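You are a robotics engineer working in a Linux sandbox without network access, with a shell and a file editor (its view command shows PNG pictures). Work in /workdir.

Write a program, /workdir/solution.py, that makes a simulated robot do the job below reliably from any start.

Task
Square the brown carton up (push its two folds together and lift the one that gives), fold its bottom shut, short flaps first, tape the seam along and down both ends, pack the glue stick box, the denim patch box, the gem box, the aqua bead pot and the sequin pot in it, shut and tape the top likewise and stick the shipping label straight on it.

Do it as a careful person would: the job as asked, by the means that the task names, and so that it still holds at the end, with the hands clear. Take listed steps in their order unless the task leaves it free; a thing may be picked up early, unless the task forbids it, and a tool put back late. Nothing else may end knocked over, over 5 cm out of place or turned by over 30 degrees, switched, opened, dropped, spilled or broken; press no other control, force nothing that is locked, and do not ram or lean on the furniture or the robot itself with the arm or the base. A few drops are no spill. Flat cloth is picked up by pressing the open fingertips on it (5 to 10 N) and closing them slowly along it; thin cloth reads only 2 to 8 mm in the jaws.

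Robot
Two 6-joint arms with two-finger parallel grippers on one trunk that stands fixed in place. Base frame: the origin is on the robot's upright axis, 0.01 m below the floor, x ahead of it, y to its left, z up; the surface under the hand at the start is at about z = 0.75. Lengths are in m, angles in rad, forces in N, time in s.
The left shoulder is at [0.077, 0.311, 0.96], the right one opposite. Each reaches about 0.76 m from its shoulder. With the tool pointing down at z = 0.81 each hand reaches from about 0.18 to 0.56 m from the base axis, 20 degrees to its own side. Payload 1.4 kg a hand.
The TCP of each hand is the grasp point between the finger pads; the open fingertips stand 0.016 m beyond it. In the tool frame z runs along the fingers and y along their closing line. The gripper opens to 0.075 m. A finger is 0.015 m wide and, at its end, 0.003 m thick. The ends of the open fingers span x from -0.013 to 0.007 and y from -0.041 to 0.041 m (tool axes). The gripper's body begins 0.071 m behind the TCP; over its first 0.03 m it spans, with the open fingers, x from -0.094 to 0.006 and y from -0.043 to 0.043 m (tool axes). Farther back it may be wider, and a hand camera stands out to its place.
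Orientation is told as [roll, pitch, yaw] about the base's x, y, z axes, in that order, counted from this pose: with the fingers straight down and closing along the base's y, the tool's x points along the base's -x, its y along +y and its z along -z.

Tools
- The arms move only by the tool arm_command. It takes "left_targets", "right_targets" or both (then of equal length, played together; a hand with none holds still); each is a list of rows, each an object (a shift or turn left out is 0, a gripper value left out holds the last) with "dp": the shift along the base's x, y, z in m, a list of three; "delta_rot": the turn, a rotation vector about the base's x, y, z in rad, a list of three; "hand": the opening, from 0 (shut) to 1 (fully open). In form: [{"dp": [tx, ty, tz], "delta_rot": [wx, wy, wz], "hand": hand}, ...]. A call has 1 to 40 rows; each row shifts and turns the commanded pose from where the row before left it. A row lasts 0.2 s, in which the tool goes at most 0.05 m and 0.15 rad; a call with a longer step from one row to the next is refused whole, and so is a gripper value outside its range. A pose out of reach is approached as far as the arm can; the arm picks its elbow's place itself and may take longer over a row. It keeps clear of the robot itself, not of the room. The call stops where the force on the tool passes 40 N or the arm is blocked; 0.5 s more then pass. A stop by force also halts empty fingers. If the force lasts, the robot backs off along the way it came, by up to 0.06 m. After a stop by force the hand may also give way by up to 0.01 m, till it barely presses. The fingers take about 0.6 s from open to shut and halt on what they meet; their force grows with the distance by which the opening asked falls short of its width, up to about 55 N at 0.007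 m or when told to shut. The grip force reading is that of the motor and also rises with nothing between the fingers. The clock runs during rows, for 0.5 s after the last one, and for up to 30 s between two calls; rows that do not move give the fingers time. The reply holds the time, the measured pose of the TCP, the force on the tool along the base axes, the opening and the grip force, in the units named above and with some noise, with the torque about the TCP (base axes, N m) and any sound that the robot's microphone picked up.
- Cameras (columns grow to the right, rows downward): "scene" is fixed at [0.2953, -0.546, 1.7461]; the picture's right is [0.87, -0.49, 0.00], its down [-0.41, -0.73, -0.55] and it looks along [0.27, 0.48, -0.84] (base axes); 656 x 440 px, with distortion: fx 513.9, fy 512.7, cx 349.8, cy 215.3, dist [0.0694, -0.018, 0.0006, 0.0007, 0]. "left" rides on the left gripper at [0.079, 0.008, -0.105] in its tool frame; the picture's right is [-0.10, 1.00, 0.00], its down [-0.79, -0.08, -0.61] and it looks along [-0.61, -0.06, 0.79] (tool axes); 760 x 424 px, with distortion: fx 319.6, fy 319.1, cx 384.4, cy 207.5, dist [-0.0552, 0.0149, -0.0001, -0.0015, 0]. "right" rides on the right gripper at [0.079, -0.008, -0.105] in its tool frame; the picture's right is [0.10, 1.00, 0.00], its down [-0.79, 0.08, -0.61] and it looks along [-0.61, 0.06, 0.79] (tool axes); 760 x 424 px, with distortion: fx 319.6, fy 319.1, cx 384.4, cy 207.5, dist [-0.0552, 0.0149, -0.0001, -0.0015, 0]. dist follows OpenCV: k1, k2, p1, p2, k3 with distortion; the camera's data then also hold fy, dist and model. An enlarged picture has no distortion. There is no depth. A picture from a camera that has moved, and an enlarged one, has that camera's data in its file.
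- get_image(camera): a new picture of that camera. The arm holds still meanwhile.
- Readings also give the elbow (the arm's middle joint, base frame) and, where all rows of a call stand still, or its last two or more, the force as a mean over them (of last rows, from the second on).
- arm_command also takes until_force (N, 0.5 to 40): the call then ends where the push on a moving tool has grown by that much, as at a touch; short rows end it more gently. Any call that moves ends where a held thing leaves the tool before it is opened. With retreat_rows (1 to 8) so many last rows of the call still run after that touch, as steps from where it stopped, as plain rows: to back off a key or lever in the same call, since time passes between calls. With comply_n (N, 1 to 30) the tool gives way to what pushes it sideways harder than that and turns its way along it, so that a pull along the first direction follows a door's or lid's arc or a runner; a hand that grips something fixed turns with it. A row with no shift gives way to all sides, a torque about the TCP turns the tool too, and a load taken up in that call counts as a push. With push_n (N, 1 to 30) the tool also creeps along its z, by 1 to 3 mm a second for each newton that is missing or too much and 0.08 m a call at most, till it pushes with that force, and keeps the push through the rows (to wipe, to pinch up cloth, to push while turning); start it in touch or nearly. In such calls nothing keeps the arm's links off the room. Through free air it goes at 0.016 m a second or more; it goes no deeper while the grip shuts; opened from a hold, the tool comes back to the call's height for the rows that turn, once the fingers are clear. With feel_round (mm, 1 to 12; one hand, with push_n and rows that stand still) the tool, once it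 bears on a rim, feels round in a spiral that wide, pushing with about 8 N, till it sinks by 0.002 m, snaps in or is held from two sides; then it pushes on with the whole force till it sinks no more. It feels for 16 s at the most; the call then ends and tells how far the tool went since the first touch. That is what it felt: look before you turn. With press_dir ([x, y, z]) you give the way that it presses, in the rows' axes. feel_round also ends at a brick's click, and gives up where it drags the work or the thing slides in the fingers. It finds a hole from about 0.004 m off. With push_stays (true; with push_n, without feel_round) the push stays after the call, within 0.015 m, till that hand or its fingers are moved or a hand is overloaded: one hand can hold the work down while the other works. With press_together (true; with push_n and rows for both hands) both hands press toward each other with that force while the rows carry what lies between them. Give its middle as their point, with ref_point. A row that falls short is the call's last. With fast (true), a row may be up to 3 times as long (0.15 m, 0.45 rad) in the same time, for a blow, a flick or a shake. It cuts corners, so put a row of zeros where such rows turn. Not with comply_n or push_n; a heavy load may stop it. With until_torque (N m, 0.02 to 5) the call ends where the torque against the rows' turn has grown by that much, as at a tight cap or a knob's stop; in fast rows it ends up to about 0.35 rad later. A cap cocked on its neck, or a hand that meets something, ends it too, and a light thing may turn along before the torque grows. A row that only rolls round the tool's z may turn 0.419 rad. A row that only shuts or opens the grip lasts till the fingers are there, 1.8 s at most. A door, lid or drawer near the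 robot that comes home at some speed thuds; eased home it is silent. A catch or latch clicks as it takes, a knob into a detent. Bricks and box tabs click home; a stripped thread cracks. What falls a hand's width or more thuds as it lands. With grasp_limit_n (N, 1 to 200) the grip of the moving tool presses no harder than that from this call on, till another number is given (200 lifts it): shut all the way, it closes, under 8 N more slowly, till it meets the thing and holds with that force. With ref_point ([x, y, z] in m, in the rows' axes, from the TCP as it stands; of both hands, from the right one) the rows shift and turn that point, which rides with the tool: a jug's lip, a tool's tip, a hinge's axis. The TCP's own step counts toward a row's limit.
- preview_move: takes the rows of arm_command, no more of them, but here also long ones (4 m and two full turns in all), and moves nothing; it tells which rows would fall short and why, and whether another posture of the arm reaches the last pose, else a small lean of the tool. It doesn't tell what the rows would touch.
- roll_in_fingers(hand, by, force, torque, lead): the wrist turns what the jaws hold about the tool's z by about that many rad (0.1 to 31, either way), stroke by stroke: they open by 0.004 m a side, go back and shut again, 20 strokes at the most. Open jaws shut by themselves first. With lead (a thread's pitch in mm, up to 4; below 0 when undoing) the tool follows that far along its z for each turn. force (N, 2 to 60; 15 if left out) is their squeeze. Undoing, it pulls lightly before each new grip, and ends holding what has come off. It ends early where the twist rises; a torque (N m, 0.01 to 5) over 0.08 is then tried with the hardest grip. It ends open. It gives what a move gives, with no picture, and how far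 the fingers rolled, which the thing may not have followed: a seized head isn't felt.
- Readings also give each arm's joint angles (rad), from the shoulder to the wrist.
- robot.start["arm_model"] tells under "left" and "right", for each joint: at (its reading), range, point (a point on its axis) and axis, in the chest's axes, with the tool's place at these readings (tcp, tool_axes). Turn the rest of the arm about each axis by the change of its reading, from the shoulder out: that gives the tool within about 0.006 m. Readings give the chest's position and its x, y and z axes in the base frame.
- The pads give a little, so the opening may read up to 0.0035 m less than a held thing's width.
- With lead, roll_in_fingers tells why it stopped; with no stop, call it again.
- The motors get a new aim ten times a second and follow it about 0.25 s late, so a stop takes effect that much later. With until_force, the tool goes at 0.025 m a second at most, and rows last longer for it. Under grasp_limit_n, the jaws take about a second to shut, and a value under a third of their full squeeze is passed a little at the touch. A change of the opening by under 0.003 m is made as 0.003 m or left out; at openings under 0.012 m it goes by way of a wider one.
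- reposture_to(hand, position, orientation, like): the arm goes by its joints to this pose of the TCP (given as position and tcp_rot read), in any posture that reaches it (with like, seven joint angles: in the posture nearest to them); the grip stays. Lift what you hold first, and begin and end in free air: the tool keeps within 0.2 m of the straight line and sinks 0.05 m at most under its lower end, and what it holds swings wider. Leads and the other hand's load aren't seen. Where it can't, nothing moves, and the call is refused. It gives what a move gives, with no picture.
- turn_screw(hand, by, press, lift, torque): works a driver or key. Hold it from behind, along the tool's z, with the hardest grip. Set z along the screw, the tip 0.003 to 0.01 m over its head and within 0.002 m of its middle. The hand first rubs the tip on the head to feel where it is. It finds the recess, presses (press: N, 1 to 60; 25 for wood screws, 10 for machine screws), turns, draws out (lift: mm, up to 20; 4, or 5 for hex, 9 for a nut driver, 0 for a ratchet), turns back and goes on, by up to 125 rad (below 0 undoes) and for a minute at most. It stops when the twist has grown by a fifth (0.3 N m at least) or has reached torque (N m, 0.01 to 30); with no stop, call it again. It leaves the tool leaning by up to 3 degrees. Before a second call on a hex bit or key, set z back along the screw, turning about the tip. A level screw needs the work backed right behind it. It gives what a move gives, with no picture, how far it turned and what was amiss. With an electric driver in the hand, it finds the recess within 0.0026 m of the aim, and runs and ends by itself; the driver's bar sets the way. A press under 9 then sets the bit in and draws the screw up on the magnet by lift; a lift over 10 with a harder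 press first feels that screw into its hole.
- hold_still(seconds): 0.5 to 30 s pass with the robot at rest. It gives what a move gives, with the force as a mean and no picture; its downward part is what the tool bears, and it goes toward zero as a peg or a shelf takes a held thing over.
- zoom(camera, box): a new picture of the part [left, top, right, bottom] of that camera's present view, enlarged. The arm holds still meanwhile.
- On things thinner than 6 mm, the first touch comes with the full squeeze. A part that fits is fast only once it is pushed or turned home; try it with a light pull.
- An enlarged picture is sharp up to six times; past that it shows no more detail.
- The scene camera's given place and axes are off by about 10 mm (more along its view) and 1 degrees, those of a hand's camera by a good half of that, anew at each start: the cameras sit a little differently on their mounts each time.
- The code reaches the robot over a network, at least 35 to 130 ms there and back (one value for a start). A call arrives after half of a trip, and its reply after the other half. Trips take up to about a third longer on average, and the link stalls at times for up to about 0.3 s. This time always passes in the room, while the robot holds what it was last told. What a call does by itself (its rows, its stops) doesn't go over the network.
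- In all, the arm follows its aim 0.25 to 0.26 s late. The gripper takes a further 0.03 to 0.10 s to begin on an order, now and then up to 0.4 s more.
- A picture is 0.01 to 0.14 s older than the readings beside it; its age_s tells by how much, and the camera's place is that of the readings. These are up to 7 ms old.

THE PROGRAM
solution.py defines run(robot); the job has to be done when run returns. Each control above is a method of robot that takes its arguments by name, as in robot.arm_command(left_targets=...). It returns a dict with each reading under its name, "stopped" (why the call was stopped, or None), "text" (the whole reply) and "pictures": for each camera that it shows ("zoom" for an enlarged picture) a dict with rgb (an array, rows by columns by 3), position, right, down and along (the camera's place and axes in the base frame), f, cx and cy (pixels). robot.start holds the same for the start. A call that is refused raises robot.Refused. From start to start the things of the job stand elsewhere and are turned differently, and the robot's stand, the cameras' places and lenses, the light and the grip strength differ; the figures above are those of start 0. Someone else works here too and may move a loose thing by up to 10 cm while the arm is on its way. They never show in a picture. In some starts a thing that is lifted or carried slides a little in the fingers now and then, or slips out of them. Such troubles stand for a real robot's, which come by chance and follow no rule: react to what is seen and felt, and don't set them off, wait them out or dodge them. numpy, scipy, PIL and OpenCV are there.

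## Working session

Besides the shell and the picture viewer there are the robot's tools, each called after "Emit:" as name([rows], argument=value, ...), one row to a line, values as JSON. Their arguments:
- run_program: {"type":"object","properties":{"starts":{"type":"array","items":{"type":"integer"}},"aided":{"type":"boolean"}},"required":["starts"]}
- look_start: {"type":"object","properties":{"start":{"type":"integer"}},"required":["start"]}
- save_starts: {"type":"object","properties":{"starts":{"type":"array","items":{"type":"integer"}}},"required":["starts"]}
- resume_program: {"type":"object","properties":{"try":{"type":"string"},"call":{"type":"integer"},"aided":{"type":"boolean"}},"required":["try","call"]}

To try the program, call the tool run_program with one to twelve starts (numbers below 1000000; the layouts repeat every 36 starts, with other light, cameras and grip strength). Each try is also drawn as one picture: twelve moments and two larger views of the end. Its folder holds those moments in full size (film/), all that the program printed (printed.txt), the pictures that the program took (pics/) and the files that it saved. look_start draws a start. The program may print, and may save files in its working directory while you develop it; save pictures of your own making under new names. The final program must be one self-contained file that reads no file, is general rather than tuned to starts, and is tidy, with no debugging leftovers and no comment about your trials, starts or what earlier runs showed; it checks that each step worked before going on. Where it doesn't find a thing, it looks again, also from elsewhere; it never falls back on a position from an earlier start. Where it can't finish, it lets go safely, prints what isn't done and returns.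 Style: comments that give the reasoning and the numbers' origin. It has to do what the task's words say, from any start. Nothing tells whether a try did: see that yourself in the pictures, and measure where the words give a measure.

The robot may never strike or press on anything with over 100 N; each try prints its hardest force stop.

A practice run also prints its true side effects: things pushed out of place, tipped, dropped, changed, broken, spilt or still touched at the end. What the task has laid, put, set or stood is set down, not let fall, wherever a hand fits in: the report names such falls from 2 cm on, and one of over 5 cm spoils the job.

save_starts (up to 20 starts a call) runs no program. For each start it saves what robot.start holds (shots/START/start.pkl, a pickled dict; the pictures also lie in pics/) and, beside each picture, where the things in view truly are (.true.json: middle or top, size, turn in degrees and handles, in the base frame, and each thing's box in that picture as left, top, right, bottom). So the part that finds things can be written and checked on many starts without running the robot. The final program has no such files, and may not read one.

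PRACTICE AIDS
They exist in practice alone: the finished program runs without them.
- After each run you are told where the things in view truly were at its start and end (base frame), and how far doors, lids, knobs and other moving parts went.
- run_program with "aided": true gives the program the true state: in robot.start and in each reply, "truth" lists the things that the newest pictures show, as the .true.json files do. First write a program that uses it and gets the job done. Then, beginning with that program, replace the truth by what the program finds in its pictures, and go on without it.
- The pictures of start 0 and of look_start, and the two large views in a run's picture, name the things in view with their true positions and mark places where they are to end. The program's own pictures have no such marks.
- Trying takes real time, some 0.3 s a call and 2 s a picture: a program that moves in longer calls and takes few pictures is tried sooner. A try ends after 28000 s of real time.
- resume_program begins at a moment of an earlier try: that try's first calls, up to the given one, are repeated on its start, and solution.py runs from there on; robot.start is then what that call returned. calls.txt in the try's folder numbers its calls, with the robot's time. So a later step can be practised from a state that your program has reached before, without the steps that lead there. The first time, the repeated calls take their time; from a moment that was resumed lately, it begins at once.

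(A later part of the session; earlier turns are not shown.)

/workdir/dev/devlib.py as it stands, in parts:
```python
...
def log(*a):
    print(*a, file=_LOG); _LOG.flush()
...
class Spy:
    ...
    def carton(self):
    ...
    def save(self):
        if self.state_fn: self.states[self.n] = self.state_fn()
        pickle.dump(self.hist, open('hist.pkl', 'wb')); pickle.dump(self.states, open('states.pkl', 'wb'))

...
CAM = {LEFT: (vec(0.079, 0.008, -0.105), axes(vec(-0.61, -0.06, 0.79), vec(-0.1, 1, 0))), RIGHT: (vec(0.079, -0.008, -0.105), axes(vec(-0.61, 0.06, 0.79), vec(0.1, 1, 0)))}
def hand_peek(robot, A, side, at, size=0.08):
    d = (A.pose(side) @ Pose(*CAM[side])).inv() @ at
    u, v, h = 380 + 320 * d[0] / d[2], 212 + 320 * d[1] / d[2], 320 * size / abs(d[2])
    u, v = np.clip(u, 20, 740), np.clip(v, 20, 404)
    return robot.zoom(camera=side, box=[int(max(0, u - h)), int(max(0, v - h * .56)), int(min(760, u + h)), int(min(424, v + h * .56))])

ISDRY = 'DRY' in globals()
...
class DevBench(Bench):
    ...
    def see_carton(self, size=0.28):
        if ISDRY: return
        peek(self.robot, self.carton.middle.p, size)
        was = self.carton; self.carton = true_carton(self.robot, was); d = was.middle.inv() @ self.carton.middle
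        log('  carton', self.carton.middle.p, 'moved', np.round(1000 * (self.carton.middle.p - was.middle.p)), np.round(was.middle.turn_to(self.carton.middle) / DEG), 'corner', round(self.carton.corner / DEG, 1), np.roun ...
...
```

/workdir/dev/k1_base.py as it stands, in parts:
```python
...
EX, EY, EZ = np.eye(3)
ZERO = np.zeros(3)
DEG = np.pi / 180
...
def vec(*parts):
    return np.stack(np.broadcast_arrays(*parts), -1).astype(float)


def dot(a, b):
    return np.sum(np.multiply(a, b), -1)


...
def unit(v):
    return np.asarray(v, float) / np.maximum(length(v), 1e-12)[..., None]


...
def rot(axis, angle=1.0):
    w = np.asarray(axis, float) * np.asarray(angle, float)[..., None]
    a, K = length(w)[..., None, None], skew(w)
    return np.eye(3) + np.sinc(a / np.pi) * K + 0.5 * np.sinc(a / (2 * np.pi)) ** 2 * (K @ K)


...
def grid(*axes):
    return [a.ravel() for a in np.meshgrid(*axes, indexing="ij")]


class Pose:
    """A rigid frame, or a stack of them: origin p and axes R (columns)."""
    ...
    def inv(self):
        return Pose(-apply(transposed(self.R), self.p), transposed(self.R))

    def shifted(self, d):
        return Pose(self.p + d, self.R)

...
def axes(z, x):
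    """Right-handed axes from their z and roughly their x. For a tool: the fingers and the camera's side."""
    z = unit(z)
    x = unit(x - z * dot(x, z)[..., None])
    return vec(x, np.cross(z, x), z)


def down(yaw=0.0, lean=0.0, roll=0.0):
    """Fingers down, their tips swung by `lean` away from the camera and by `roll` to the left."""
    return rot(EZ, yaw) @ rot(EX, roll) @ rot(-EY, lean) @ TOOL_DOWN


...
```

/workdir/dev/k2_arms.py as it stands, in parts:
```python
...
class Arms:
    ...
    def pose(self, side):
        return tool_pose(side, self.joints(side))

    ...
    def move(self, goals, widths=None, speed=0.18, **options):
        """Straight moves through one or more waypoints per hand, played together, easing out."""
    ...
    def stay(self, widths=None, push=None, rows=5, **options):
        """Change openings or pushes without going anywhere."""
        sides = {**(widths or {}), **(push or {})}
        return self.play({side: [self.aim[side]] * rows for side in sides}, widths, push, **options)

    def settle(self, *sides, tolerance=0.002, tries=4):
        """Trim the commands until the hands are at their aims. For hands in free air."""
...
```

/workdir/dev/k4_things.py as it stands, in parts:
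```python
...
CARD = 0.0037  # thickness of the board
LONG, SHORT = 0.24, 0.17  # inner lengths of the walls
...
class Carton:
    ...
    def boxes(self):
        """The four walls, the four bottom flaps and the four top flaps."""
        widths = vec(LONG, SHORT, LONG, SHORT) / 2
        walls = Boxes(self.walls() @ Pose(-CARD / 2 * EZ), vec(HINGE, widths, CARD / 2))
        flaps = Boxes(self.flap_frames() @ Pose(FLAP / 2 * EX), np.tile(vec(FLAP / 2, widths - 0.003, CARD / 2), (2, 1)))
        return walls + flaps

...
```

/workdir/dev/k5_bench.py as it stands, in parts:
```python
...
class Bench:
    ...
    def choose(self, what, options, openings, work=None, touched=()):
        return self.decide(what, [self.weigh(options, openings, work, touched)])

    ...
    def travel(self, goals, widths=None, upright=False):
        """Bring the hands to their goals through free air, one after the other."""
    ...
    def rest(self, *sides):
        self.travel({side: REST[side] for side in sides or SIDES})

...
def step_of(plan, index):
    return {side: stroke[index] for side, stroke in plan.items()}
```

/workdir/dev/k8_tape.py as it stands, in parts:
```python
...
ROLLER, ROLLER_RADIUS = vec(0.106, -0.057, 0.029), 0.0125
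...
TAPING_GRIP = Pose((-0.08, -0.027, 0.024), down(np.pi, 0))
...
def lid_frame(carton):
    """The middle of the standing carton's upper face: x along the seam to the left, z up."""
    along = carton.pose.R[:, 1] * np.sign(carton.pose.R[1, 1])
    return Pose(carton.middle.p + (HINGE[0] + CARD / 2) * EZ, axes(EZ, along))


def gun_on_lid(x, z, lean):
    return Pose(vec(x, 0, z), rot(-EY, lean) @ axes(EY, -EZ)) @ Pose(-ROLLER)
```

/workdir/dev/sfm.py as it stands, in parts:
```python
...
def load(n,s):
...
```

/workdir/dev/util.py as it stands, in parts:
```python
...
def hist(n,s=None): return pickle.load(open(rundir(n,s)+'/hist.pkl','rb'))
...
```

View /workdir/dev/m.png

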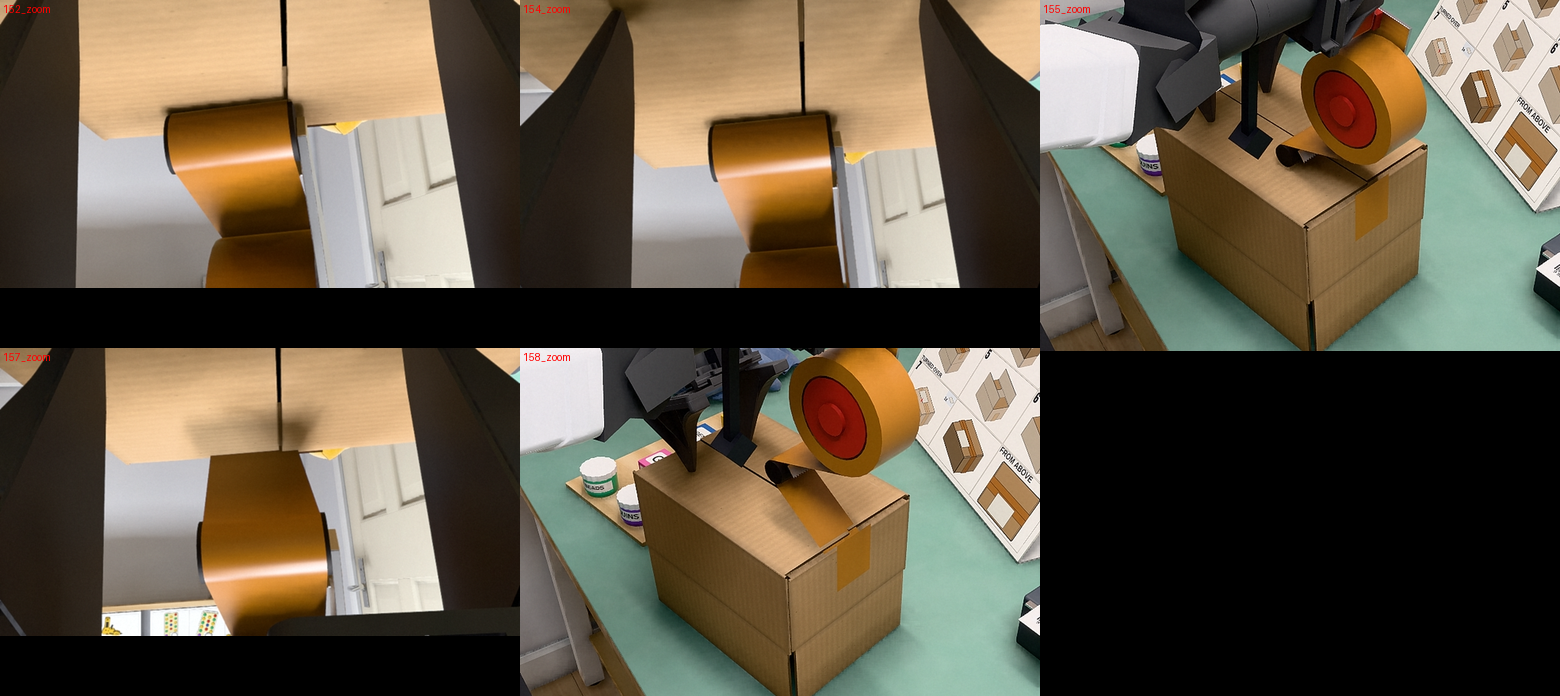

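```bash
cd /workdir && python3 -c "
from PIL import Image
a=Image.open('runs/040_start28/pics/155_zoom.png');b=Image.open('runs/040_start28/pics/158_zoom.png');print(a.size)
w,h=a.size
box=(int(w*.38),int(h*.15),int(w*.82),int(h*.8))
W=Image.new('RGB',(1500,740))
for i,im in enumerate((a,b)): W.paste(im.crop(box).resize((750,740),Image.LANCZOS),(750*i,0))
W.save('dev/m.png')
import pickle
for h in pickle.load(open('runs/040_start28/hist.pkl','rb'))[:3]: print(h['text']); print(h.keys())
"
```

```text
(656, 444)
t: 418.9
left_position: [0.4266, 0.0687, 0.9489]
left_tcp_rot: [-0.086, -0.475, -1.292]
left_ft_force: [1.5, 1.3, 16.4]
left_moment: [-0.12, 0.24, -0.11]
left_gripper_width: 0.0746
left_grasp_force: 0.0
left_joint angles: [0.48, 0.492, 0.0, 1.339, 1.033, 1.171, -0.777]
left_elbow: [0.188, 0.233, 1.193]
right_position: [0.5024, -0.2945, 1.0197]
right_tcp_rot: [1.616, -0.913, -1.416]
right_ft_force: [6.3, -2.7, -4.2]
right_moment: [-0.2, 0.12, 0.06]
right_gripper_width: 0.0218
right_grasp_force: 53.1
right_joint angles: [-0.183, 0.052, 0.0, 2.532, -1.042, 1.196, 0.668]
right_elbow: [0.0929, -0.3057, 1.224]
right joints allow a turn about the tool's z of: [1.222, -2.618]
chest position: [-0.0002, -0.0001, 0.9599]
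chest axes: [[1.0, 0.0, 0.0002], [0.0, 1.0, 0.0], [-0.0002, 0.0, 1.0]]
dict_keys(['stopped', 'text', 't', 'left_position', 'left_tcp_rot', 'left_ft_force', 'left_moment', 'left_gripper_width', 'left_grasp_force', 'left_joint angles', 'left_elbow', 'right_position', 'right_tcp_rot', 'right_ft_force', 'right_moment', 'right_gripper_width', 'right_grasp_force', 'right_joint angles', 'right_elbow', "right joints allow a turn about the tool's z of", 'chest position', 'chest axes', 'truth', 'n', 'call', 'aim', 'sent', 'push', 'wanted', 'going', 'trim', 'offset', 'width', 'point', 'burden'])
t: 420.1
left_position: [0.4266, 0.069, 0.9489]
left_tcp_rot: [-0.086, -0.473, -1.292]
left_ft_force: [0.5, 1.2, 16.8]
left_moment: [-0.2, 0.06, -0.11]
left_gripper_width: 0.0746
left_grasp_force: 0.0
left_joint angles: [0.48, 0.492, 0.0, 1.339, 1.035, 1.173, -0.777]
left_elbow: [0.188, 0.233, 1.193]
right_position: [0.4998, -0.2865, 1.0232]
right_tcp_rot: [1.627, -0.918, -1.408]
right_ft_force: [9.2, -14.9, -5.7]
right_moment: [-1.34, -0.24, 0.22]
right_gripper_width: 0.0218
right_grasp_force: 52.7
right_joint angles: [-0.166, 0.033, 0.0, 2.539, -1.038, 1.199, 0.665]
right_elbow: [0.088, -0.3049, 1.2242]
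right joints allow a turn about the tool's z of: [1.047, -2.793]
chest position: [-0.0002, -0.0003, 0.9599]
chest axes: [[1.0, 0.0, 0.0002], [0.0, 1.0, 0.0002], [-0.0002, -0.0002, 1.0]]
heard: rip
dict_keys(['stopped', 'text', 't', 'left_position', 'left_tcp_rot', 'left_ft_force', 'left_moment', 'left_gripper_width', 'left_grasp_force', 'left_joint angles', 'left_elbow', 'right_position', 'right_tcp_rot', 'right_ft_force', 'right_moment', 'right_gripper_width', 'right_grasp_force', 'right_joint angles', 'right_elbow', "right joints allow a turn about the tool's z of", 'chest position', 'chest axes', 'heard', 'truth', 'n', 'call', 'aim', 'sent', 'push', 'wanted', 'going', 'trim', 'offset', 'width', 'point', 'burden'])
t: 421.7
left_position: [0.4262, 0.0706, 0.9491]
left_tcp_rot: [-0.084, -0.468, -1.286]
left_ft_force: [3.9, 1.0, 17.7]
left_moment: [-0.23, 0.15, -0.13]
left_gripper_width: 0.0746
left_grasp_force: 0.0
left_joint angles: [0.478, 0.489, 0.0, 1.342, 1.035, 1.178, -0.773]
left_elbow: [0.188, 0.234, 1.1931]
right_position: [0.5019, -0.2841, 1.0462]
right_tcp_rot: [1.647, -0.913, -1.42]
right_ft_force: [1.6, -10.0, -11.2]
right_moment: [-1.58, -0.47, -0.08]
right_gripper_width: 0.0221
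right_grasp_force: 53.2
right_joint angles: [-0.161, -0.023, 0.0, 2.494, -0.951, 1.199, 0.675]
right_elbow: [0.0741, -0.3019, 1.224]
right joints allow a turn about the tool's z of: [1.047, -2.793]
chest position: [-0.0002, -0.0003, 0.9599]
chest axes: [[1.0, 0.0, 0.0001], [0.0, 1.0, 0.0002], [-0.0001, -0.0002, 1.0]]
heard: rip
dict_keys(['stopped', 'text', 't', 'left_position', 'left_tcp_rot', 'left_ft_force', 'left_moment', 'left_gripper_width', 'left_grasp_force', 'left_joint angles', 'left_elbow', 'right_position', 'right_tcp_rot', 'right_ft_force', 'right_moment', 'right_gripper_width', 'right_grasp_force', 'right_joint angles', 'right_elbow', "right joints allow a turn about the tool's z of", 'chest position', 'chest axes', 'heard', 'truth', 'n', 'call', 'aim', 'sent', 'push', 'wanted', 'going', 'trim', 'offset', 'width', 'point', 'burden'])
```

View /workdir/dev/m.png

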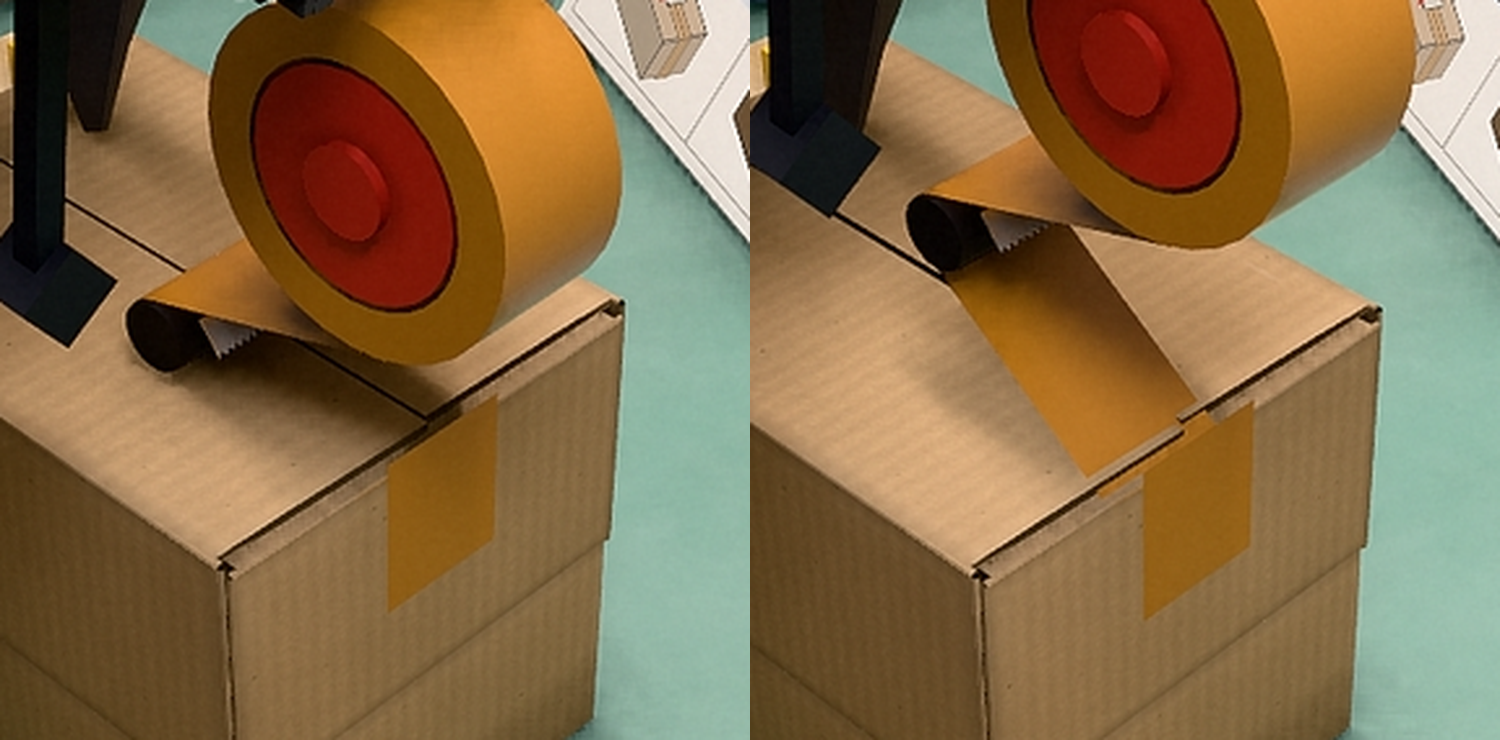

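```bash
cd /workdir && cat > dev/tp.py <<'E'
H=LONG/2+CARD; r=ROLLER_RADIUS; E=H+r
def setup(robot,A):
    b=DevBench(robot,A)
    lid=lid_frame(b.carton)
    grip=Pose((-0.005,0.008,-0.005))@TAPING_GRIP
    A.point[RIGHT]=grip.inv()@ROLLER
    def go(x,z,lean,fx=0,fz=0,speed=0.03,y=0):
        s=A.move({RIGHT:lid@gun_on_lid(x,z,lean*DEG).shifted(y*EY)@grip},speed=speed,push={RIGHT:lid.R@(fx,0,fz)})
        g=lid.inv()@A.pose(RIGHT)@grip.inv(); log('>  cmd',round(x*1000),round(z*1000),lean,fx,fz,'roller',np.round(1000*(g@ROLLER)),'axis',np.round(g.R[[0,2],2]/DEG),'lean',round(np.arctan2(g.R[0,0],-g.R[2,0])/DEG),A.reply.get('heard'),robot.carton()[:40]) if not ISDRY else 0
        return g@ROLLER
    return b,lid,go
E
cat > dev/e8.py <<'E'
def experiment(robot, A):
    b,lid,go=setup(robot,A)
    go(-H+0.006,r+0.02,10); A.settle(RIGHT)
    go(-H+0.006,r,10)
    for f in (1,2,3,5): go(-H+0.006,r,10,0,-f)
    hand_peek(robot,A,LEFT,lid@(-H,0,0),0.12)
    for x in (-0.1,-0.08,-0.06,-0.04): go(x,r,10,2,-5)
    hand_peek(robot,A,LEFT,lid@(-0.06,0,0),0.12)
    b.see_carton(0.2)
    for x,f in ((-0.03,3),(-0.02,2),(-0.01,1)): go(x,r,10,0.4*f,-f)
    b.see_carton(0.2)
E
dev/B tp.py,e8.py 28 040 119
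```

```text
resume 040_start28 119
dry calls 19 worst margin (np.float64(0.805), 10, 'right', array([ 0.488, -0.189,  1.088]))
```

Emit:
resume_program(try="040_start28", call=119, aided=true)

```text
start 28: the program ran to its end; ended at 458 s after 19 calls; force stops 0; side effects: order carton front bottom is still touched; order tape gun is still touched; picture: runs/041_start28/film.png
truly, at the start (base frame, m): brown carton middle [0.493, 0.022, 0.75], turned -91.0 degrees; glue stick box middle [0.617, 0.331, 0.768], turned -80.0 degrees; brown carton inside top [0.449, 0.023, 0.836], turned -91.0 degrees; denim patch box middle [0.538, 0.317, 0.767], turned -80.0 degrees; gem box middle [0.458, 0.303, 0.769], turned -80.0 degrees; aqua bead pot middle [0.373, 0.334, 0.775], turned -80.0 degrees; sequin pot middle [0.389, 0.245, 0.775], turned -80.0 degrees; shipping label middle [0.673, -0.267, 0.823], turned -87.0 degrees; brown carton back bottom flap middle [0.396, -0.145, 0.76], turned to 0.0 degrees (shut 90.0, open 0.0); brown carton front bottom flap middle [0.4, 0.024, 0.75], turned to 0.0 degrees (shut 90.0, open 0.0); brown carton right bottom flap middle [0.399, -0.181, 0.753], turned to -0.0 degrees (shut 90.0, open 0.0); brown carton left bottom flap middle [0.404, 0.059, 0.757], turned to 0.0 degrees (shut 90.0, open 0.0); brown carton back wall middle [0.49, -0.147, 0.76], turned to 178.0 degrees (shut 90.0, open 0.0); brown carton right wall middle [0.489, -0.183, 0.753], turned to 2.0 degrees (shut 90.0, open 0.0); brown carton left wall middle [0.494, 0.057, 0.757], turned to 2.0 degrees (shut 90.0, open 0.0); brown carton back top flap middle [0.583, -0.15, 0.76], turned to 0.0 degrees (shut 90.0, open 0.0)
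truly, at the end (base frame, m): brown carton middle [0.365, -0.025, 0.884], turned -80.0 degrees; glue stick box middle [0.617, 0.332, 0.768], turned -80.0 degrees; brown carton inside top [0.45, -0.009, 0.929], turned -80.0 degrees; denim patch box middle [0.539, 0.325, 0.767], turned -82.0 degrees; gem box middle [0.458, 0.304, 0.769], turned -80.0 degrees; aqua bead pot middle [0.373, 0.335, 0.775], turned -80.0 degrees; sequin pot middle [0.389, 0.246, 0.775], turned -80.0 degrees; shipping label middle [0.673, -0.267, 0.823], turned -87.0 degrees; brown carton left bottom flap middle [0.436, 0.07, 0.931], turned to 90.0 degrees (shut 90.0, open 0.0); red tape gun middle [0.466, -0.083, 1.077], turned 102.0 degrees; brown carton front bottom flap middle [0.407, -0.017, 0.935], turned to 90.3 degrees (shut 90.0, open 0.0); brown carton back bottom flap middle [0.492, 0.002, 0.935], turned to 90.2 degrees (shut 90.0, open 0.0); brown carton back wall middle [0.535, 0.009, 0.884], turned to 89.2 degrees (shut 90.0, open 0.0); brown carton right bottom flap middle [0.463, -0.085, 0.931], turned to 90.0 degrees (shut 90.0, open 0.0); brown carton front top flap middle [0.365, -0.024, 0.791], turned to 1.0 degrees (shut 90.0, open 0.0); brown carton right wall middle [0.472, -0.127, 0.884], turned to 90.8 degrees (shut 90.0, open 0.0)
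truly, parts that move: brown carton back bottom flap turns from 90 (shut) to 0 (open) degrees: 0 at the start, 0 to 90.2 on the way, 90.2 at the end; brown carton front bottom flap turns from 90 (shut) to 0 (open) degrees: 0 at the start, 0 to 90.3 on the way, 90.3 at the end; brown carton right bottom flap turns from 90 (shut) to 0 (open) degrees: -0 at the start, -0 to 90 on the way, 90 at the end; brown carton left bottom flap turns from 90 (shut) to 0 (open) degrees: 0 at the start, 0 to 90 on the way, 90 at the end; brown carton back wall turns from 90 (shut) to 0 (open) degrees: 178 at the start, 89.2 to 178 on the way, 89.2 at the end; brown carton right wall turns from 90 (shut) to 0 (open) degrees: 2 at the start, 2 to 90.8 on the way, 90.8 at the end; brown carton left wall turns from 90 (shut) to 0 (open) degrees: 2 at the start, 2 to 2 on the way, 2 at the end; brown carton back top flap turns from 90 (shut) to 0 (open) degrees: 0 at the start, 0 to 0 on the way, 0 at the end
```

```bash
cd /workdir && G='^>|carton|Trace|Fail' dev/L "" 2 700
```

```text
runs/041_start28
> cmd -118 32 10 0 0 roller [-119. 2. 29.] axis [0. 1.] lean 10 None C[0.365, -0.024, 0.884] y-80 t90 bb=90 f
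> cmd -118 12 10 0 0 roller [-118. 2. 13.] axis [-0. -0.] lean 10 None C[0.365, -0.024, 0.884] y-80 t90 bb=90 f
> cmd -118 12 10 0 -1 roller [-118. -0. 13.] axis [-0. -0.] lean 10 None C[0.365, -0.024, 0.884] y-80 t90 bb=90 f
> cmd -118 12 10 0 -2 roller [-118. -0. 13.] axis [-0. -0.] lean 10 None C[0.365, -0.024, 0.884] y-80 t90 bb=90 f
> cmd -118 12 10 0 -3 roller [-118. -1. 14.] axis [-0. -1.] lean 10 rip C[0.365, -0.024, 0.884] y-80 t90 bb=90 f
> cmd -118 12 10 0 -5 roller [-117. -2. 15.] axis [-0. -1.] lean 10 None C[0.365, -0.024, 0.884] y-80 t90 bb=90 f
> cmd -100 12 10 2 -5 roller [-83. 4. 14.] axis [-2. -0.] lean 12 rip C[0.365, -0.024, 0.884] y-80 t90 bb=90 f
> cmd -80 12 10 2 -5 roller [-63. 5. 14.] axis [-2. 0.] lean 12 rip C[0.365, -0.024, 0.884] y-80 t90 bb=90 f
> cmd -60 12 10 2 -5 roller [-42. 6. 13.] axis [-2. 0.] lean 12 rip C[0.365, -0.024, 0.884] y-80 t90 bb=90 f
> cmd -40 12 10 2 -5 roller [-23. 5. 13.] axis [-2. 0.] lean 12 rip C[0.365, -0.024, 0.884] y-80 t90 bb=90 f
 carton [0.45 -0.007 0.884] moved [-0. 0. 0.] [0. -0. 0.] corner 90.9 [[90, 90, 90, 90], [1, 0, 0, 0]]
> cmd -30 12 10 1.2000000000000002 -3 roller [-14. 6. 13.] axis [-2. 0.] lean 12 None C[0.365, -0.024, 0.884] y-80 t90 bb=90 f
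> cmd -20 12 10 0.8 -2 roller [-9. 4. 12.] axis [-1. 0.] lean 12 None C[0.365, -0.024, 0.884] y-80 t90 bb=90 f
> cmd -10 12 10 0.4 -1 roller [-3. 2. 12.] axis [-1. 1.] lean 12 None C[0.365, -0.025, 0.884] y-80 t90 bb=90 f
 carton [0.45 -0.008 0.884] moved [-0. -0. -0.] [0. 0. 0.] corner 91.0 [[90, 90, 90, 90], [1, 0, 0, 0]]
```

View /workdir/dev/m.png

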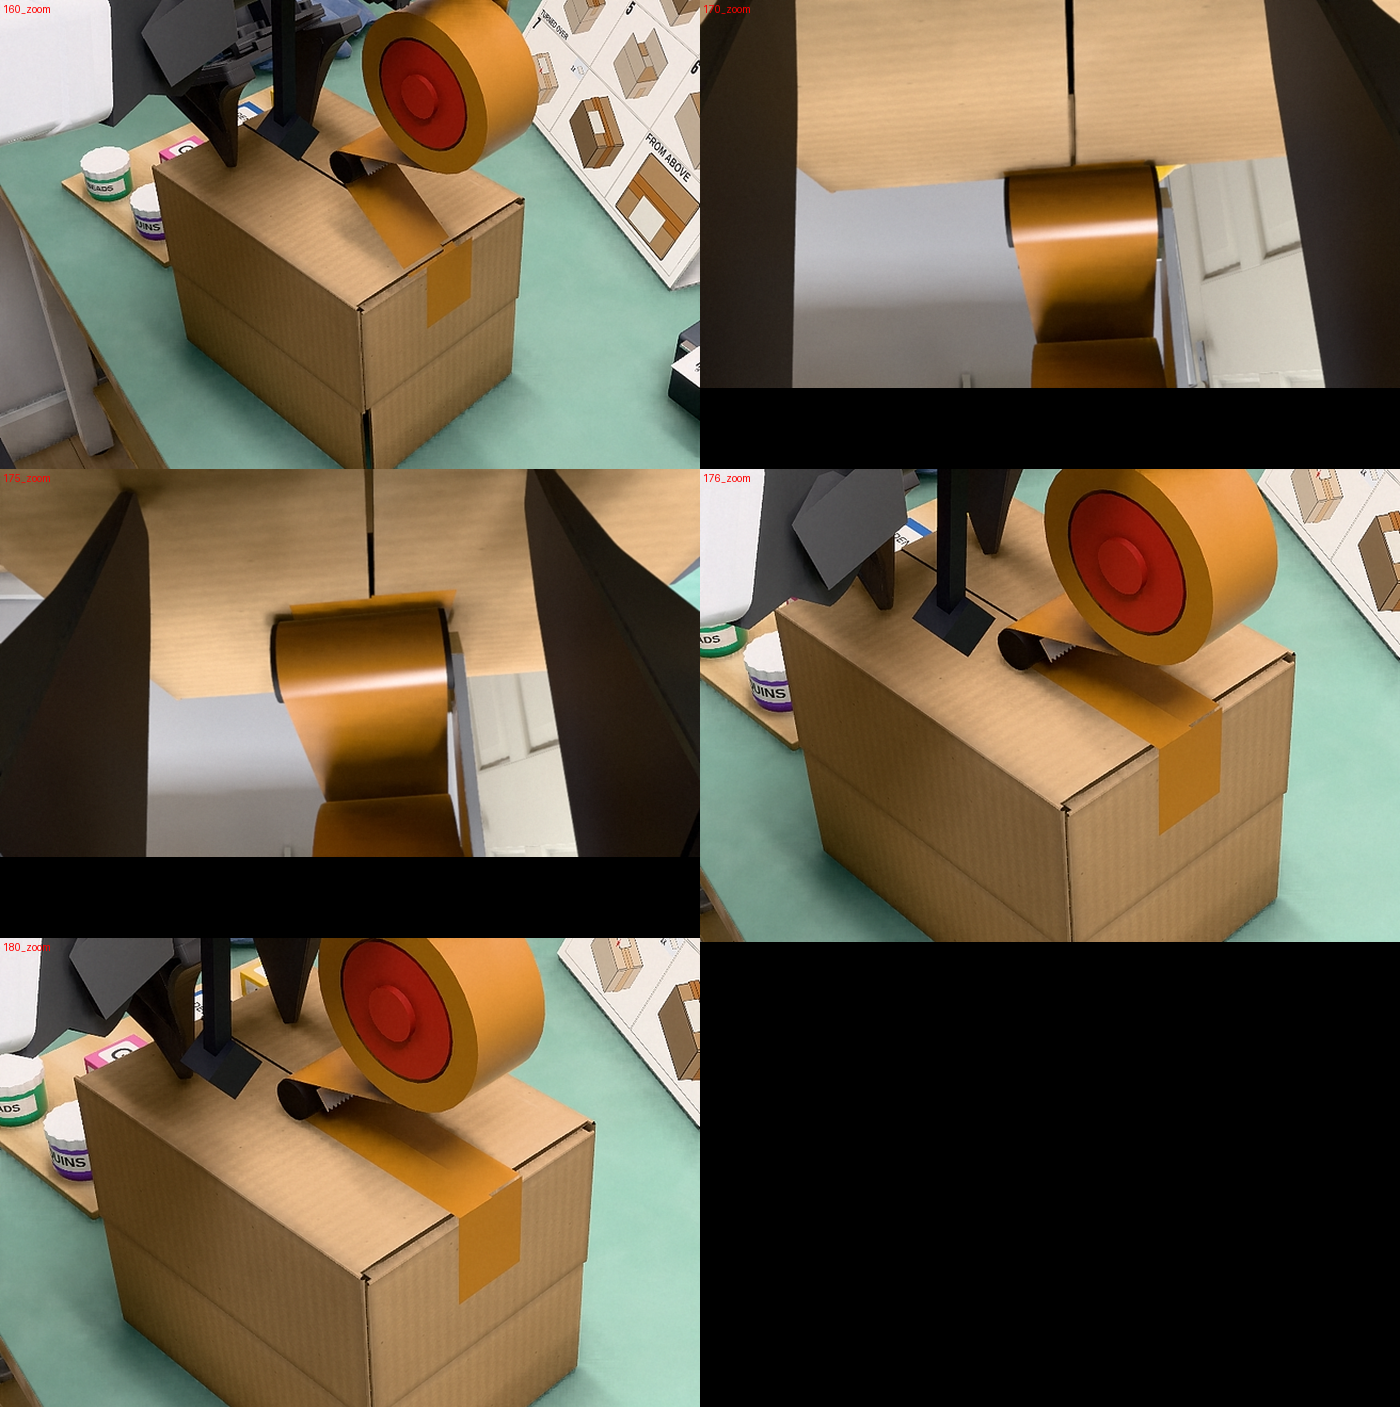

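```bash
cd /workdir && cat > dev/e8.py <<'E'
def look_from(b,side,at,eye,size=0.1):
    az,el,d,roll=grid(np.arange(-180,180,15)*DEG,np.arange(0,80,10)*DEG,(0.2,0.25,0.3,0.36),np.arange(0,360,20)*DEG)
    u=vec(np.cos(az)*np.cos(el),np.sin(az)*np.cos(el),np.sin(el))
    cam=Pose(at+u*d[:,None],axes(-u,np.cross(-u,EZ))@rot(EZ,roll)@rot(EX,-0.3))
    st=(cam@Pose(*CAM[side]).inv())[:,None]
    p=b.choose('look',{side:(st,8*(1-dot(u,unit(eye)))+d)},{side:0.075},[b.carton.boxes()])
    b.travel(step_of(p,0),{side:0.075})
def experiment(robot, A):
    b,lid,go=setup(robot,A)
    go(-0.02,r,10,0,-5)
    A.stay(push={LEFT:ZERO},rows=3); A.move({LEFT:A.aim[LEFT]@Pose(-0.06*EZ)},speed=0.08)
    b.see_carton(0.2)
    A.move({LEFT:Pose((0.42,0.46,0.95),down(-85*DEG,85*DEG))})
    go(0.04,r,0,0,-5); go(H-0.008,r,-15,0,-5)
    go(H-0.008,r+0.003,-15)
    hand_peek(robot,A,LEFT,lid@(H,0,0),0.12)
    go(E+0.008,r+0.003,-43); go(E+0.008,-0.012,-43); A.settle(RIGHT)
    go(E,-0.012,-43)
    for f in (1,2,3): go(E,-0.012,-43,-f)
    hand_peek(robot,A,LEFT,lid@(H,0,0),0.12)
    b.see_carton(0.2)
E
dev/B tp.py,e8.py 28 041 138
```

```text
resume 041_start28 138
['return self.play({side: p[leg].toward(p[leg + 1], share) for side, p in points.items()}, widths, **options)', 'goal = {side: self._lead(side, path[min(i, len(path) - 1)], pushes[side][i])', 'raise Failed(f"the {side} hand can\'t reach {np.round(goal.p, 3)}")', "Failed: the left hand can't reach [0.424 0.329 0.968]"]
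dry calls 3 worst margin (np.float64(0.306), 3, 'left', array([0.424, 0.095, 1.023]))
```

```bash
cd /workdir && python3 - <<'E'
s=open('dev/e8.py').read()
i=s.index('def experiment')
open('dev/tp.py','a').write(s[:i])
s=s[i:].replace("A.move({LEFT:Pose((0.42,0.46,0.95),down(-85*DEG,85*DEG))})","b.rest(LEFT)").replace("    hand_peek(robot,A,LEFT,lid@(H,0,0),0.12)\n","",1).replace("    for f in (1,2,3)","    look_from(b,LEFT,lid@(H,0,0),vec(1,1,0.3))\n    for f in (1,2,3)")
open('dev/e8.py','w').write(s)
E
dev/B tp.py,e8.py 28 041 138
```

```text
resume 041_start28 138
> look scores [2.84]
>     left margin 0.15 z[ 0.23 -0.95 -0.23] cam[ 0.67 -0.02  0.74] -> z[ 0.23 -0.95 -0.23] cam[ 0.67 -0.02  0.74]
dry calls 19 worst margin (np.float64(0.058), 8, 'right', array([0.404, 0.241, 1.139]))
```

Emit:
resume_program(try="041_start28", call=138, aided=true)

```text
start 28: the program ran to its end; ended at 498 s after 20 calls; force stops 0; side effects: order tape gun is still touched; picture: runs/042_start28/film.png
truly, at the start (base frame, m): brown carton middle [0.493, 0.022, 0.75], turned -91.0 degrees; glue stick box middle [0.617, 0.331, 0.768], turned -80.0 degrees; brown carton inside top [0.449, 0.023, 0.836], turned -91.0 degrees; denim patch box middle [0.538, 0.317, 0.767], turned -80.0 degrees; gem box middle [0.458, 0.303, 0.769], turned -80.0 degrees; aqua bead pot middle [0.373, 0.334, 0.775], turned -80.0 degrees; sequin pot middle [0.389, 0.245, 0.775], turned -80.0 degrees; shipping label middle [0.673, -0.267, 0.823], turned -87.0 degrees; brown carton back bottom flap middle [0.396, -0.145, 0.76], turned to 0.0 degrees (shut 90.0, open 0.0); brown carton front bottom flap middle [0.4, 0.024, 0.75], turned to 0.0 degrees (shut 90.0,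 open 0.0); brown carton right bottom flap middle [0.399, -0.181, 0.753], turned to -0.0 degrees (shut 90.0, open 0.0); brown carton left bottom flap middle [0.404, 0.059, 0.757], turned to 0.0 degrees (shut 90.0, open 0.0); brown carton back wall middle [0.49, -0.147, 0.76], turned to 178.0 degrees (shut 90.0, open 0.0); brown carton right wall middle [0.489, -0.183, 0.753], turned to 2.0 degrees (shut 90.0, open 0.0); brown carton left wall middle [0.494, 0.057, 0.757], turned to 2.0 degrees (shut 90.0, open 0.0); brown carton back top flap middle [0.583, -0.15, 0.76], turned to 0.0 degrees (shut 90.0, open 0.0)
truly, at the end (base frame, m): brown carton middle [0.371, -0.064, 0.884], turned -80.0 degrees; glue stick box middle [0.617, 0.332, 0.768], turned -80.0 degrees; brown carton inside top [0.456, -0.05, 0.929], turned -80.0 degrees; denim patch box middle [0.539, 0.325, 0.767], turned -82.0 degrees; gem box middle [0.458, 0.304, 0.769], turned -80.0 degrees; aqua bead pot middle [0.373, 0.335, 0.775], turned -80.0 degrees; sequin pot middle [0.389, 0.246, 0.775], turned -80.0 degrees; shipping label middle [0.673, -0.267, 0.823], turned -87.0 degrees; red tape gun middle [0.42, 0.161, 1.062], turned -84.0 degrees; brown carton left wall middle [0.436, 0.072, 0.884], turned to 90.8 degrees (shut 90.0, open 0.0); brown carton left bottom flap middle [0.444, 0.029, 0.931], turned to 90.0 degrees (shut 90.0, open 0.0); order board middle [0.499, 0.311, 0.752], turned -80.0 degrees; brown carton front bottom flap middle [0.413, -0.057, 0.935], turned to 90.2 degrees (shut 90.0, open 0.0); brown carton back bottom flap middle [0.499, -0.04, 0.935], turned to 90.2 degrees (shut 90.0, open 0.0); brown carton back wall middle [0.542, -0.033, 0.884], turned to 89.2 degrees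 (shut 90.0, open 0.0); brown carton front top flap middle [0.372, -0.064, 0.791], turned to 1.1 degrees (shut 90.0, open 0.0)
truly, parts that move: brown carton back bottom flap turns from 90 (shut) to 0 (open) degrees: 0 at the start, 0 to 90.2 on the way, 90.2 at the end; brown carton front bottom flap turns from 90 (shut) to 0 (open) degrees: 0 at the start, 0 to 90.3 on the way, 90.2 at the end; brown carton right bottom flap turns from 90 (shut) to 0 (open) degrees: -0 at the start, -0 to 90 on the way, 90 at the end; brown carton left bottom flap turns from 90 (shut) to 0 (open) degrees: 0 at the start, 0 to 90 on the way, 90 at the end; brown carton back wall turns from 90 (shut) to 0 (open) degrees: 178 at the start, 89.2 to 178 on the way, 89.2 at the end; brown carton right wall turns from 90 (shut) to 0 (open) degrees: 2 at the start, 2 to 90.8 on the way, 90.8 at the end; brown carton left wall turns from 90 (shut) to 0 (open) degrees: 2 at the start, 2 to 90.8 on the way, 90.8 at the end; brown carton back top flap turns from 90 (shut) to 0 (open) degrees: 0 at the start, 0 to 0 on the way, 0 at the end
```

```bash
cd /workdir && G='^>|carton|Trace|Fail|!! [^h]' dev/L "" 3 520
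```

```text
runs/042_start28
> cmd -20 12 10 0 -5 roller [-10. -2. 15.] axis [-1. -1.] lean 12 rip C[0.364, -0.025, 0.884] y-80 t90 bb=90 f
 carton [0.45 -0.008 0.884] moved [-0. -0. -0.] [-0. 0. -0.] corner 91.0 [[90, 90, 90, 90], [1, 0, 0, 0]]
> cmd 40 12 0 0 -5 roller [33. -1. 13.] axis [1. -0.] lean -1 rip, rip C[0.364, -0.025, 0.884] y-80 t90 bb=90 f
> cmd 116 12 -15 0 -5 roller [105. 2. 11.] axis [1. 0.] lean -16 rip, rip, rip, rip C[0.364, -0.025, 0.884] y-80 t90 bb=90 f
> cmd 116 16 -15 0 0 roller [107. 2. 14.] axis [1. 0.] lean -16 None C[0.364, -0.025, 0.884] y-80 t90 bb=90 f
> cmd 144 16 -43 0 0 roller [143. 3. 10.] axis [-0. 0.] lean -43 None C[0.364, -0.025, 0.884] y-80 t90 bb=90 f
> cmd 144 -12 -43 0 0 roller [142. 3. -16.] axis [0. 0.] lean -43 None C[0.364, -0.025, 0.884] y-80 t90 bb=90 f
> cmd 136 -12 -43 0 0 roller [132. -1. -16.] axis [-0. 0.] lean -44 None C[0.365, -0.028, 0.884] y-80 t90 bb=90 f
> look scores [2.84]
> left margin 0.15 z[0.23 -0.95 -0.23] cam[0.67 -0.02 0.74] -> z[0.23 -0.95 -0.23] cam[0.67 -0.02 0.74]
> cmd 136 -12 -43 -1 0 roller [123. 1. -17.] axis [1. 1.] lean -46 None C[0.367, -0.039, 0.884] y-80 t90 bb=90 f
> cmd 136 -12 -43 -2 0 roller [110. 3. -15.] axis [2. 1.] lean -48 None C[0.369, -0.052, 0.884] y-80 t90 bb=90 f
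> cmd 136 -12 -43 -3 0 roller [98. 5. -12.] axis [4. 2.] lean -50 None C[0.371, -0.064, 0.884] y-80 t90 bb=90 f
 carton [0.456 -0.049 0.884] moved [7. -41. 0.] [0. -0. -1.] corner 90.9 [[90, 90, 90, 90], [1, 0, 0, 0]]
```

View /workdir/dev/m.png

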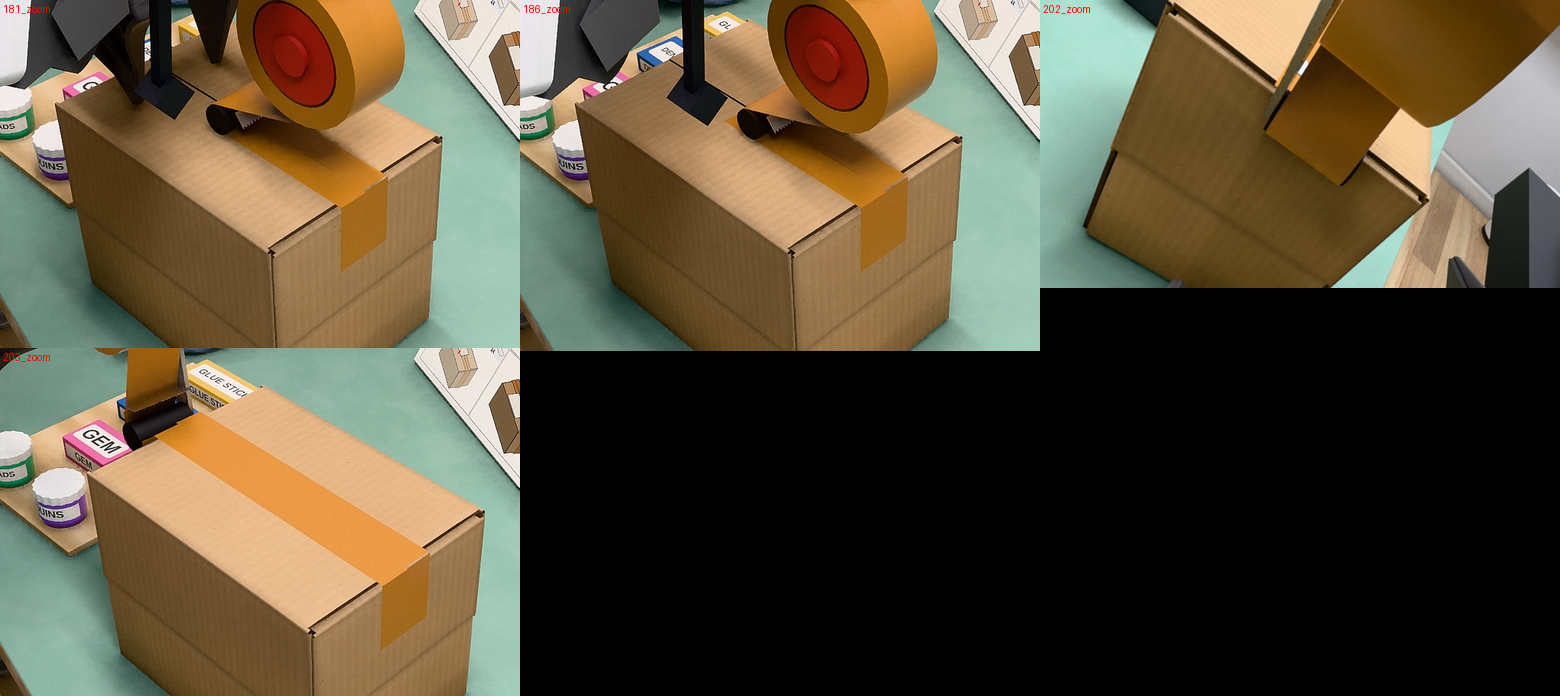

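```bash
cd /workdir && tail -3 runs/042_start28/calls.txt | cut -c1-200; cat > dev/e8.py <<'E'
def experiment(robot, A):
    b,lid,go=setup(robot,A)
    go(E+0.008,-0.015,-43)
    go(E+0.008,-0.07,-43)
    look_from(b,LEFT,lid@(H,0,-0.03),vec(1,0.4,0.1))
    hand_peek(robot,A,LEFT,lid@(H,0,-0.03),0.12)
    for k,(dx,l) in enumerate(((0.008,-35),(0.012,-28),(0.02,-20))):
        go(E+dx,-0.05,l)
    hand_peek(robot,A,LEFT,lid@(H,0,-0.03),0.12)
    b.see_carton(0.2)
    go(E+0.02,-0.04,-10); go(E+0.02,-0.035,0); go(E+0.022,-0.03,10)
    hand_peek(robot,A,LEFT,lid@(H,0,-0.03),0.12)
    go(E+0.06,-0.0,0)
    hand_peek(robot,A,LEFT,lid@(H,0,-0.03),0.12)
    b.see_carton(0.25)
E
dev/B tp.py,e8.py 28 042 158
```

```text
156 498.0 s arm_command
157 498.1 s zoom
158 498.1 s zoom
resume 042_start28 158
> look scores [5.4]
>     left margin 0.08 z[ 0.06 -0.95 -0.32] cam[ 0.86 -0.11  0.5 ] -> z[ 0.06 -0.95 -0.32] cam[ 0.86 -0.11  0.5 ]
dry calls 14 worst margin (np.float64(0.008), 3, 'left', array([0.448, 0.243, 0.976]))
```

Emit:
resume_program(try="042_start28", call=158, aided=true)

```text
start 28: the program ran to its end; ended at 521 s after 16 calls; force stops 0; side effects: order tape gun is still touched; picture: runs/043_start28/film.png
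truly, at the start (base frame, m): brown carton middle [0.493, 0.022, 0.75], turned -91.0 degrees; glue stick box middle [0.617, 0.331, 0.768], turned -80.0 degrees; brown carton inside top [0.449, 0.023, 0.836], turned -91.0 degrees; denim patch box middle [0.538, 0.317, 0.767], turned -80.0 degrees; gem box middle [0.458, 0.303, 0.769], turned -80.0 degrees; aqua bead pot middle [0.373, 0.334, 0.775], turned -80.0 degrees; sequin pot middle [0.389, 0.245, 0.775], turned -80.0 degrees; shipping label middle [0.673, -0.267, 0.823], turned -87.0 degrees; brown carton back bottom flap middle [0.396, -0.145, 0.76], turned to 0.0 degrees (shut 90.0, open 0.0); brown carton front bottom flap middle [0.4, 0.024, 0.75], turned to 0.0 degrees (shut 90.0, open 0.0); brown carton right bottom flap middle [0.399, -0.181, 0.753], turned to -0.0 degrees (shut 90.0, open 0.0); brown carton left bottom flap middle [0.404, 0.059, 0.757], turned to 0.0 degrees (shut 90.0, open 0.0); brown carton back wall middle [0.49, -0.147, 0.76], turned to 178.0 degrees (shut 90.0, open 0.0); brown carton right wall middle [0.489, -0.183, 0.753], turned to 2.0 degrees (shut 90.0, open 0.0); brown carton left wall middle [0.494, 0.057, 0.757], turned to 2.0 degrees (shut 90.0, open 0.0); brown carton back top flap middle [0.583, -0.15, 0.76], turned to 0.0 degrees (shut 90.0, open 0.0)
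truly, at the end (base frame, m): brown carton middle [0.371, -0.068, 0.884], turned -80.0 degrees; glue stick box middle [0.617, 0.332, 0.768], turned -80.0 degrees; brown carton inside top [0.457, -0.053, 0.929], turned -80.0 degrees; denim patch box middle [0.539, 0.325, 0.767], turned -82.0 degrees; gem box middle [0.458, 0.304, 0.769], turned -80.0 degrees; aqua bead pot middle [0.373, 0.335, 0.775], turned -80.0 degrees; sequin pot middle [0.389, 0.246, 0.775], turned -80.0 degrees; shipping label middle [0.673, -0.267, 0.823], turned -87.0 degrees; red tape gun middle [0.431, 0.094, 1.071], turned -129.0 degrees; brown carton left wall middle [0.437, 0.068, 0.884], turned to 90.8 degrees (shut 90.0, open 0.0); brown carton left bottom flap middle [0.444, 0.026, 0.931], turned to 90.0 degrees (shut 90.0, open 0.0); order board middle [0.499, 0.311, 0.752], turned -80.0 degrees; brown carton back bottom flap middle [0.5, -0.043, 0.935], turned to 90.2 degrees (shut 90.0, open 0.0); brown carton front bottom flap middle [0.414, -0.06, 0.935], turned to 90.2 degrees (shut 90.0, open 0.0); brown carton back wall middle [0.542, -0.036, 0.884], turned to 89.2 degrees (shut 90.0, open 0.0); brown carton right bottom flap middle [0.469, -0.129, 0.931], turned to 90.0 degrees (shut 90.0, open 0.0)
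truly, parts that move: brown carton back bottom flap turns from 90 (shut) to 0 (open) degrees: 0 at the start, 0 to 90.2 on the way, 90.2 at the end; brown carton front bottom flap turns from 90 (shut) to 0 (open) degrees: 0 at the start, 0 to 90.3 on the way, 90.2 at the end; brown carton right bottom flap turns from 90 (shut) to 0 (open) degrees: -0 at the start, -0 to 90 on the way, 90 at the end; brown carton left bottom flap turns from 90 (shut) to 0 (open) degrees: 0 at the start, 0 to 90 on the way, 90 at the end; brown carton back wall turns from 90 (shut) to 0 (open) degrees: 178 at the start, 89.2 to 178 on the way, 89.2 at the end; brown carton right wall turns from 90 (shut) to 0 (open) degrees: 2 at the start, 2 to 90.8 on the way, 90.8 at the end; brown carton left wall turns from 90 (shut) to 0 (open) degrees: 2 at the start, 2 to 90.8 on the way, 90.8 at the end; brown carton back top flap turns from 90 (shut) to 0 (open) degrees: 0 at the start, 0 to 0 on the way, 0 at the end
```

```bash
cd /workdir && G='^>|carton|Trace|Fail|!! [^h]' dev/L "" 3 520
```

```text
runs/043_start28
> cmd 144 -15 -43 0 0 roller [142. 1. -22.] axis [0. 1.] lean -43 None C[0.371, -0.067, 0.884] y-80 t90 bb=90 f
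> cmd 144 -70 -43 0 0 roller [143. 1. -79.] axis [0. 0.] lean -43 None C[0.371, -0.067, 0.884] y-80 t90 bb=90 f
> look scores [5.4]
> left margin 0.08 z[0.06 -0.95 -0.32] cam[0.86 -0.11 0.5 ] -> z[0.06 -0.95 -0.32] cam[0.86 -0.11 0.5 ]
> cmd 144 -50 -35 0 0 roller [140. 2. -58.] axis [0. 1.] lean -36 None C[0.371, -0.067, 0.884] y-80 t90 bb=90 f
> cmd 148 -50 -28 0 0 roller [147. 2. -56.] axis [0. 0.] lean -28 None C[0.371, -0.067, 0.884] y-80 t90 bb=90 f
> cmd 156 -50 -20 0 0 roller [152. 3. -56.] axis [0. 0.] lean -21 None C[0.371, -0.067, 0.884] y-80 t90 bb=90 f
 carton [0.457 -0.052 0.884] moved [0. -3. -0.] [-0. 0. -0.] corner 90.9 [[90, 90, 90, 90], [1, 0, 0, 0]]
> cmd 156 -40 -10 0 0 roller [154. 1. -44.] axis [0. 0.] lean -10 None C[0.371, -0.067, 0.884] y-80 t90 bb=90 f
> cmd 156 -35 0 0 0 roller [156. -0. -36.] axis [0. -0.] lean 0 None C[0.371, -0.068, 0.884] y-80 t90 bb=90 f
> cmd 158 -30 10 0 0 roller [160. -0. -27.] axis [0. -1.] lean 11 None C[0.371, -0.068, 0.884] y-80 t90 bb=90 f
> cmd 196 0 0 0 0 roller [192. 3. -8.] axis [-1. 1.] lean -1 None C[0.371, -0.068, 0.884] y-80 t90 bb=90 f
 carton [0.457 -0.052 0.884] moved [0. -0. 0.] [-0. -0. 0.] corner 90.9 [[90, 90, 90, 90], [1, 0, 0, 0]]
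```

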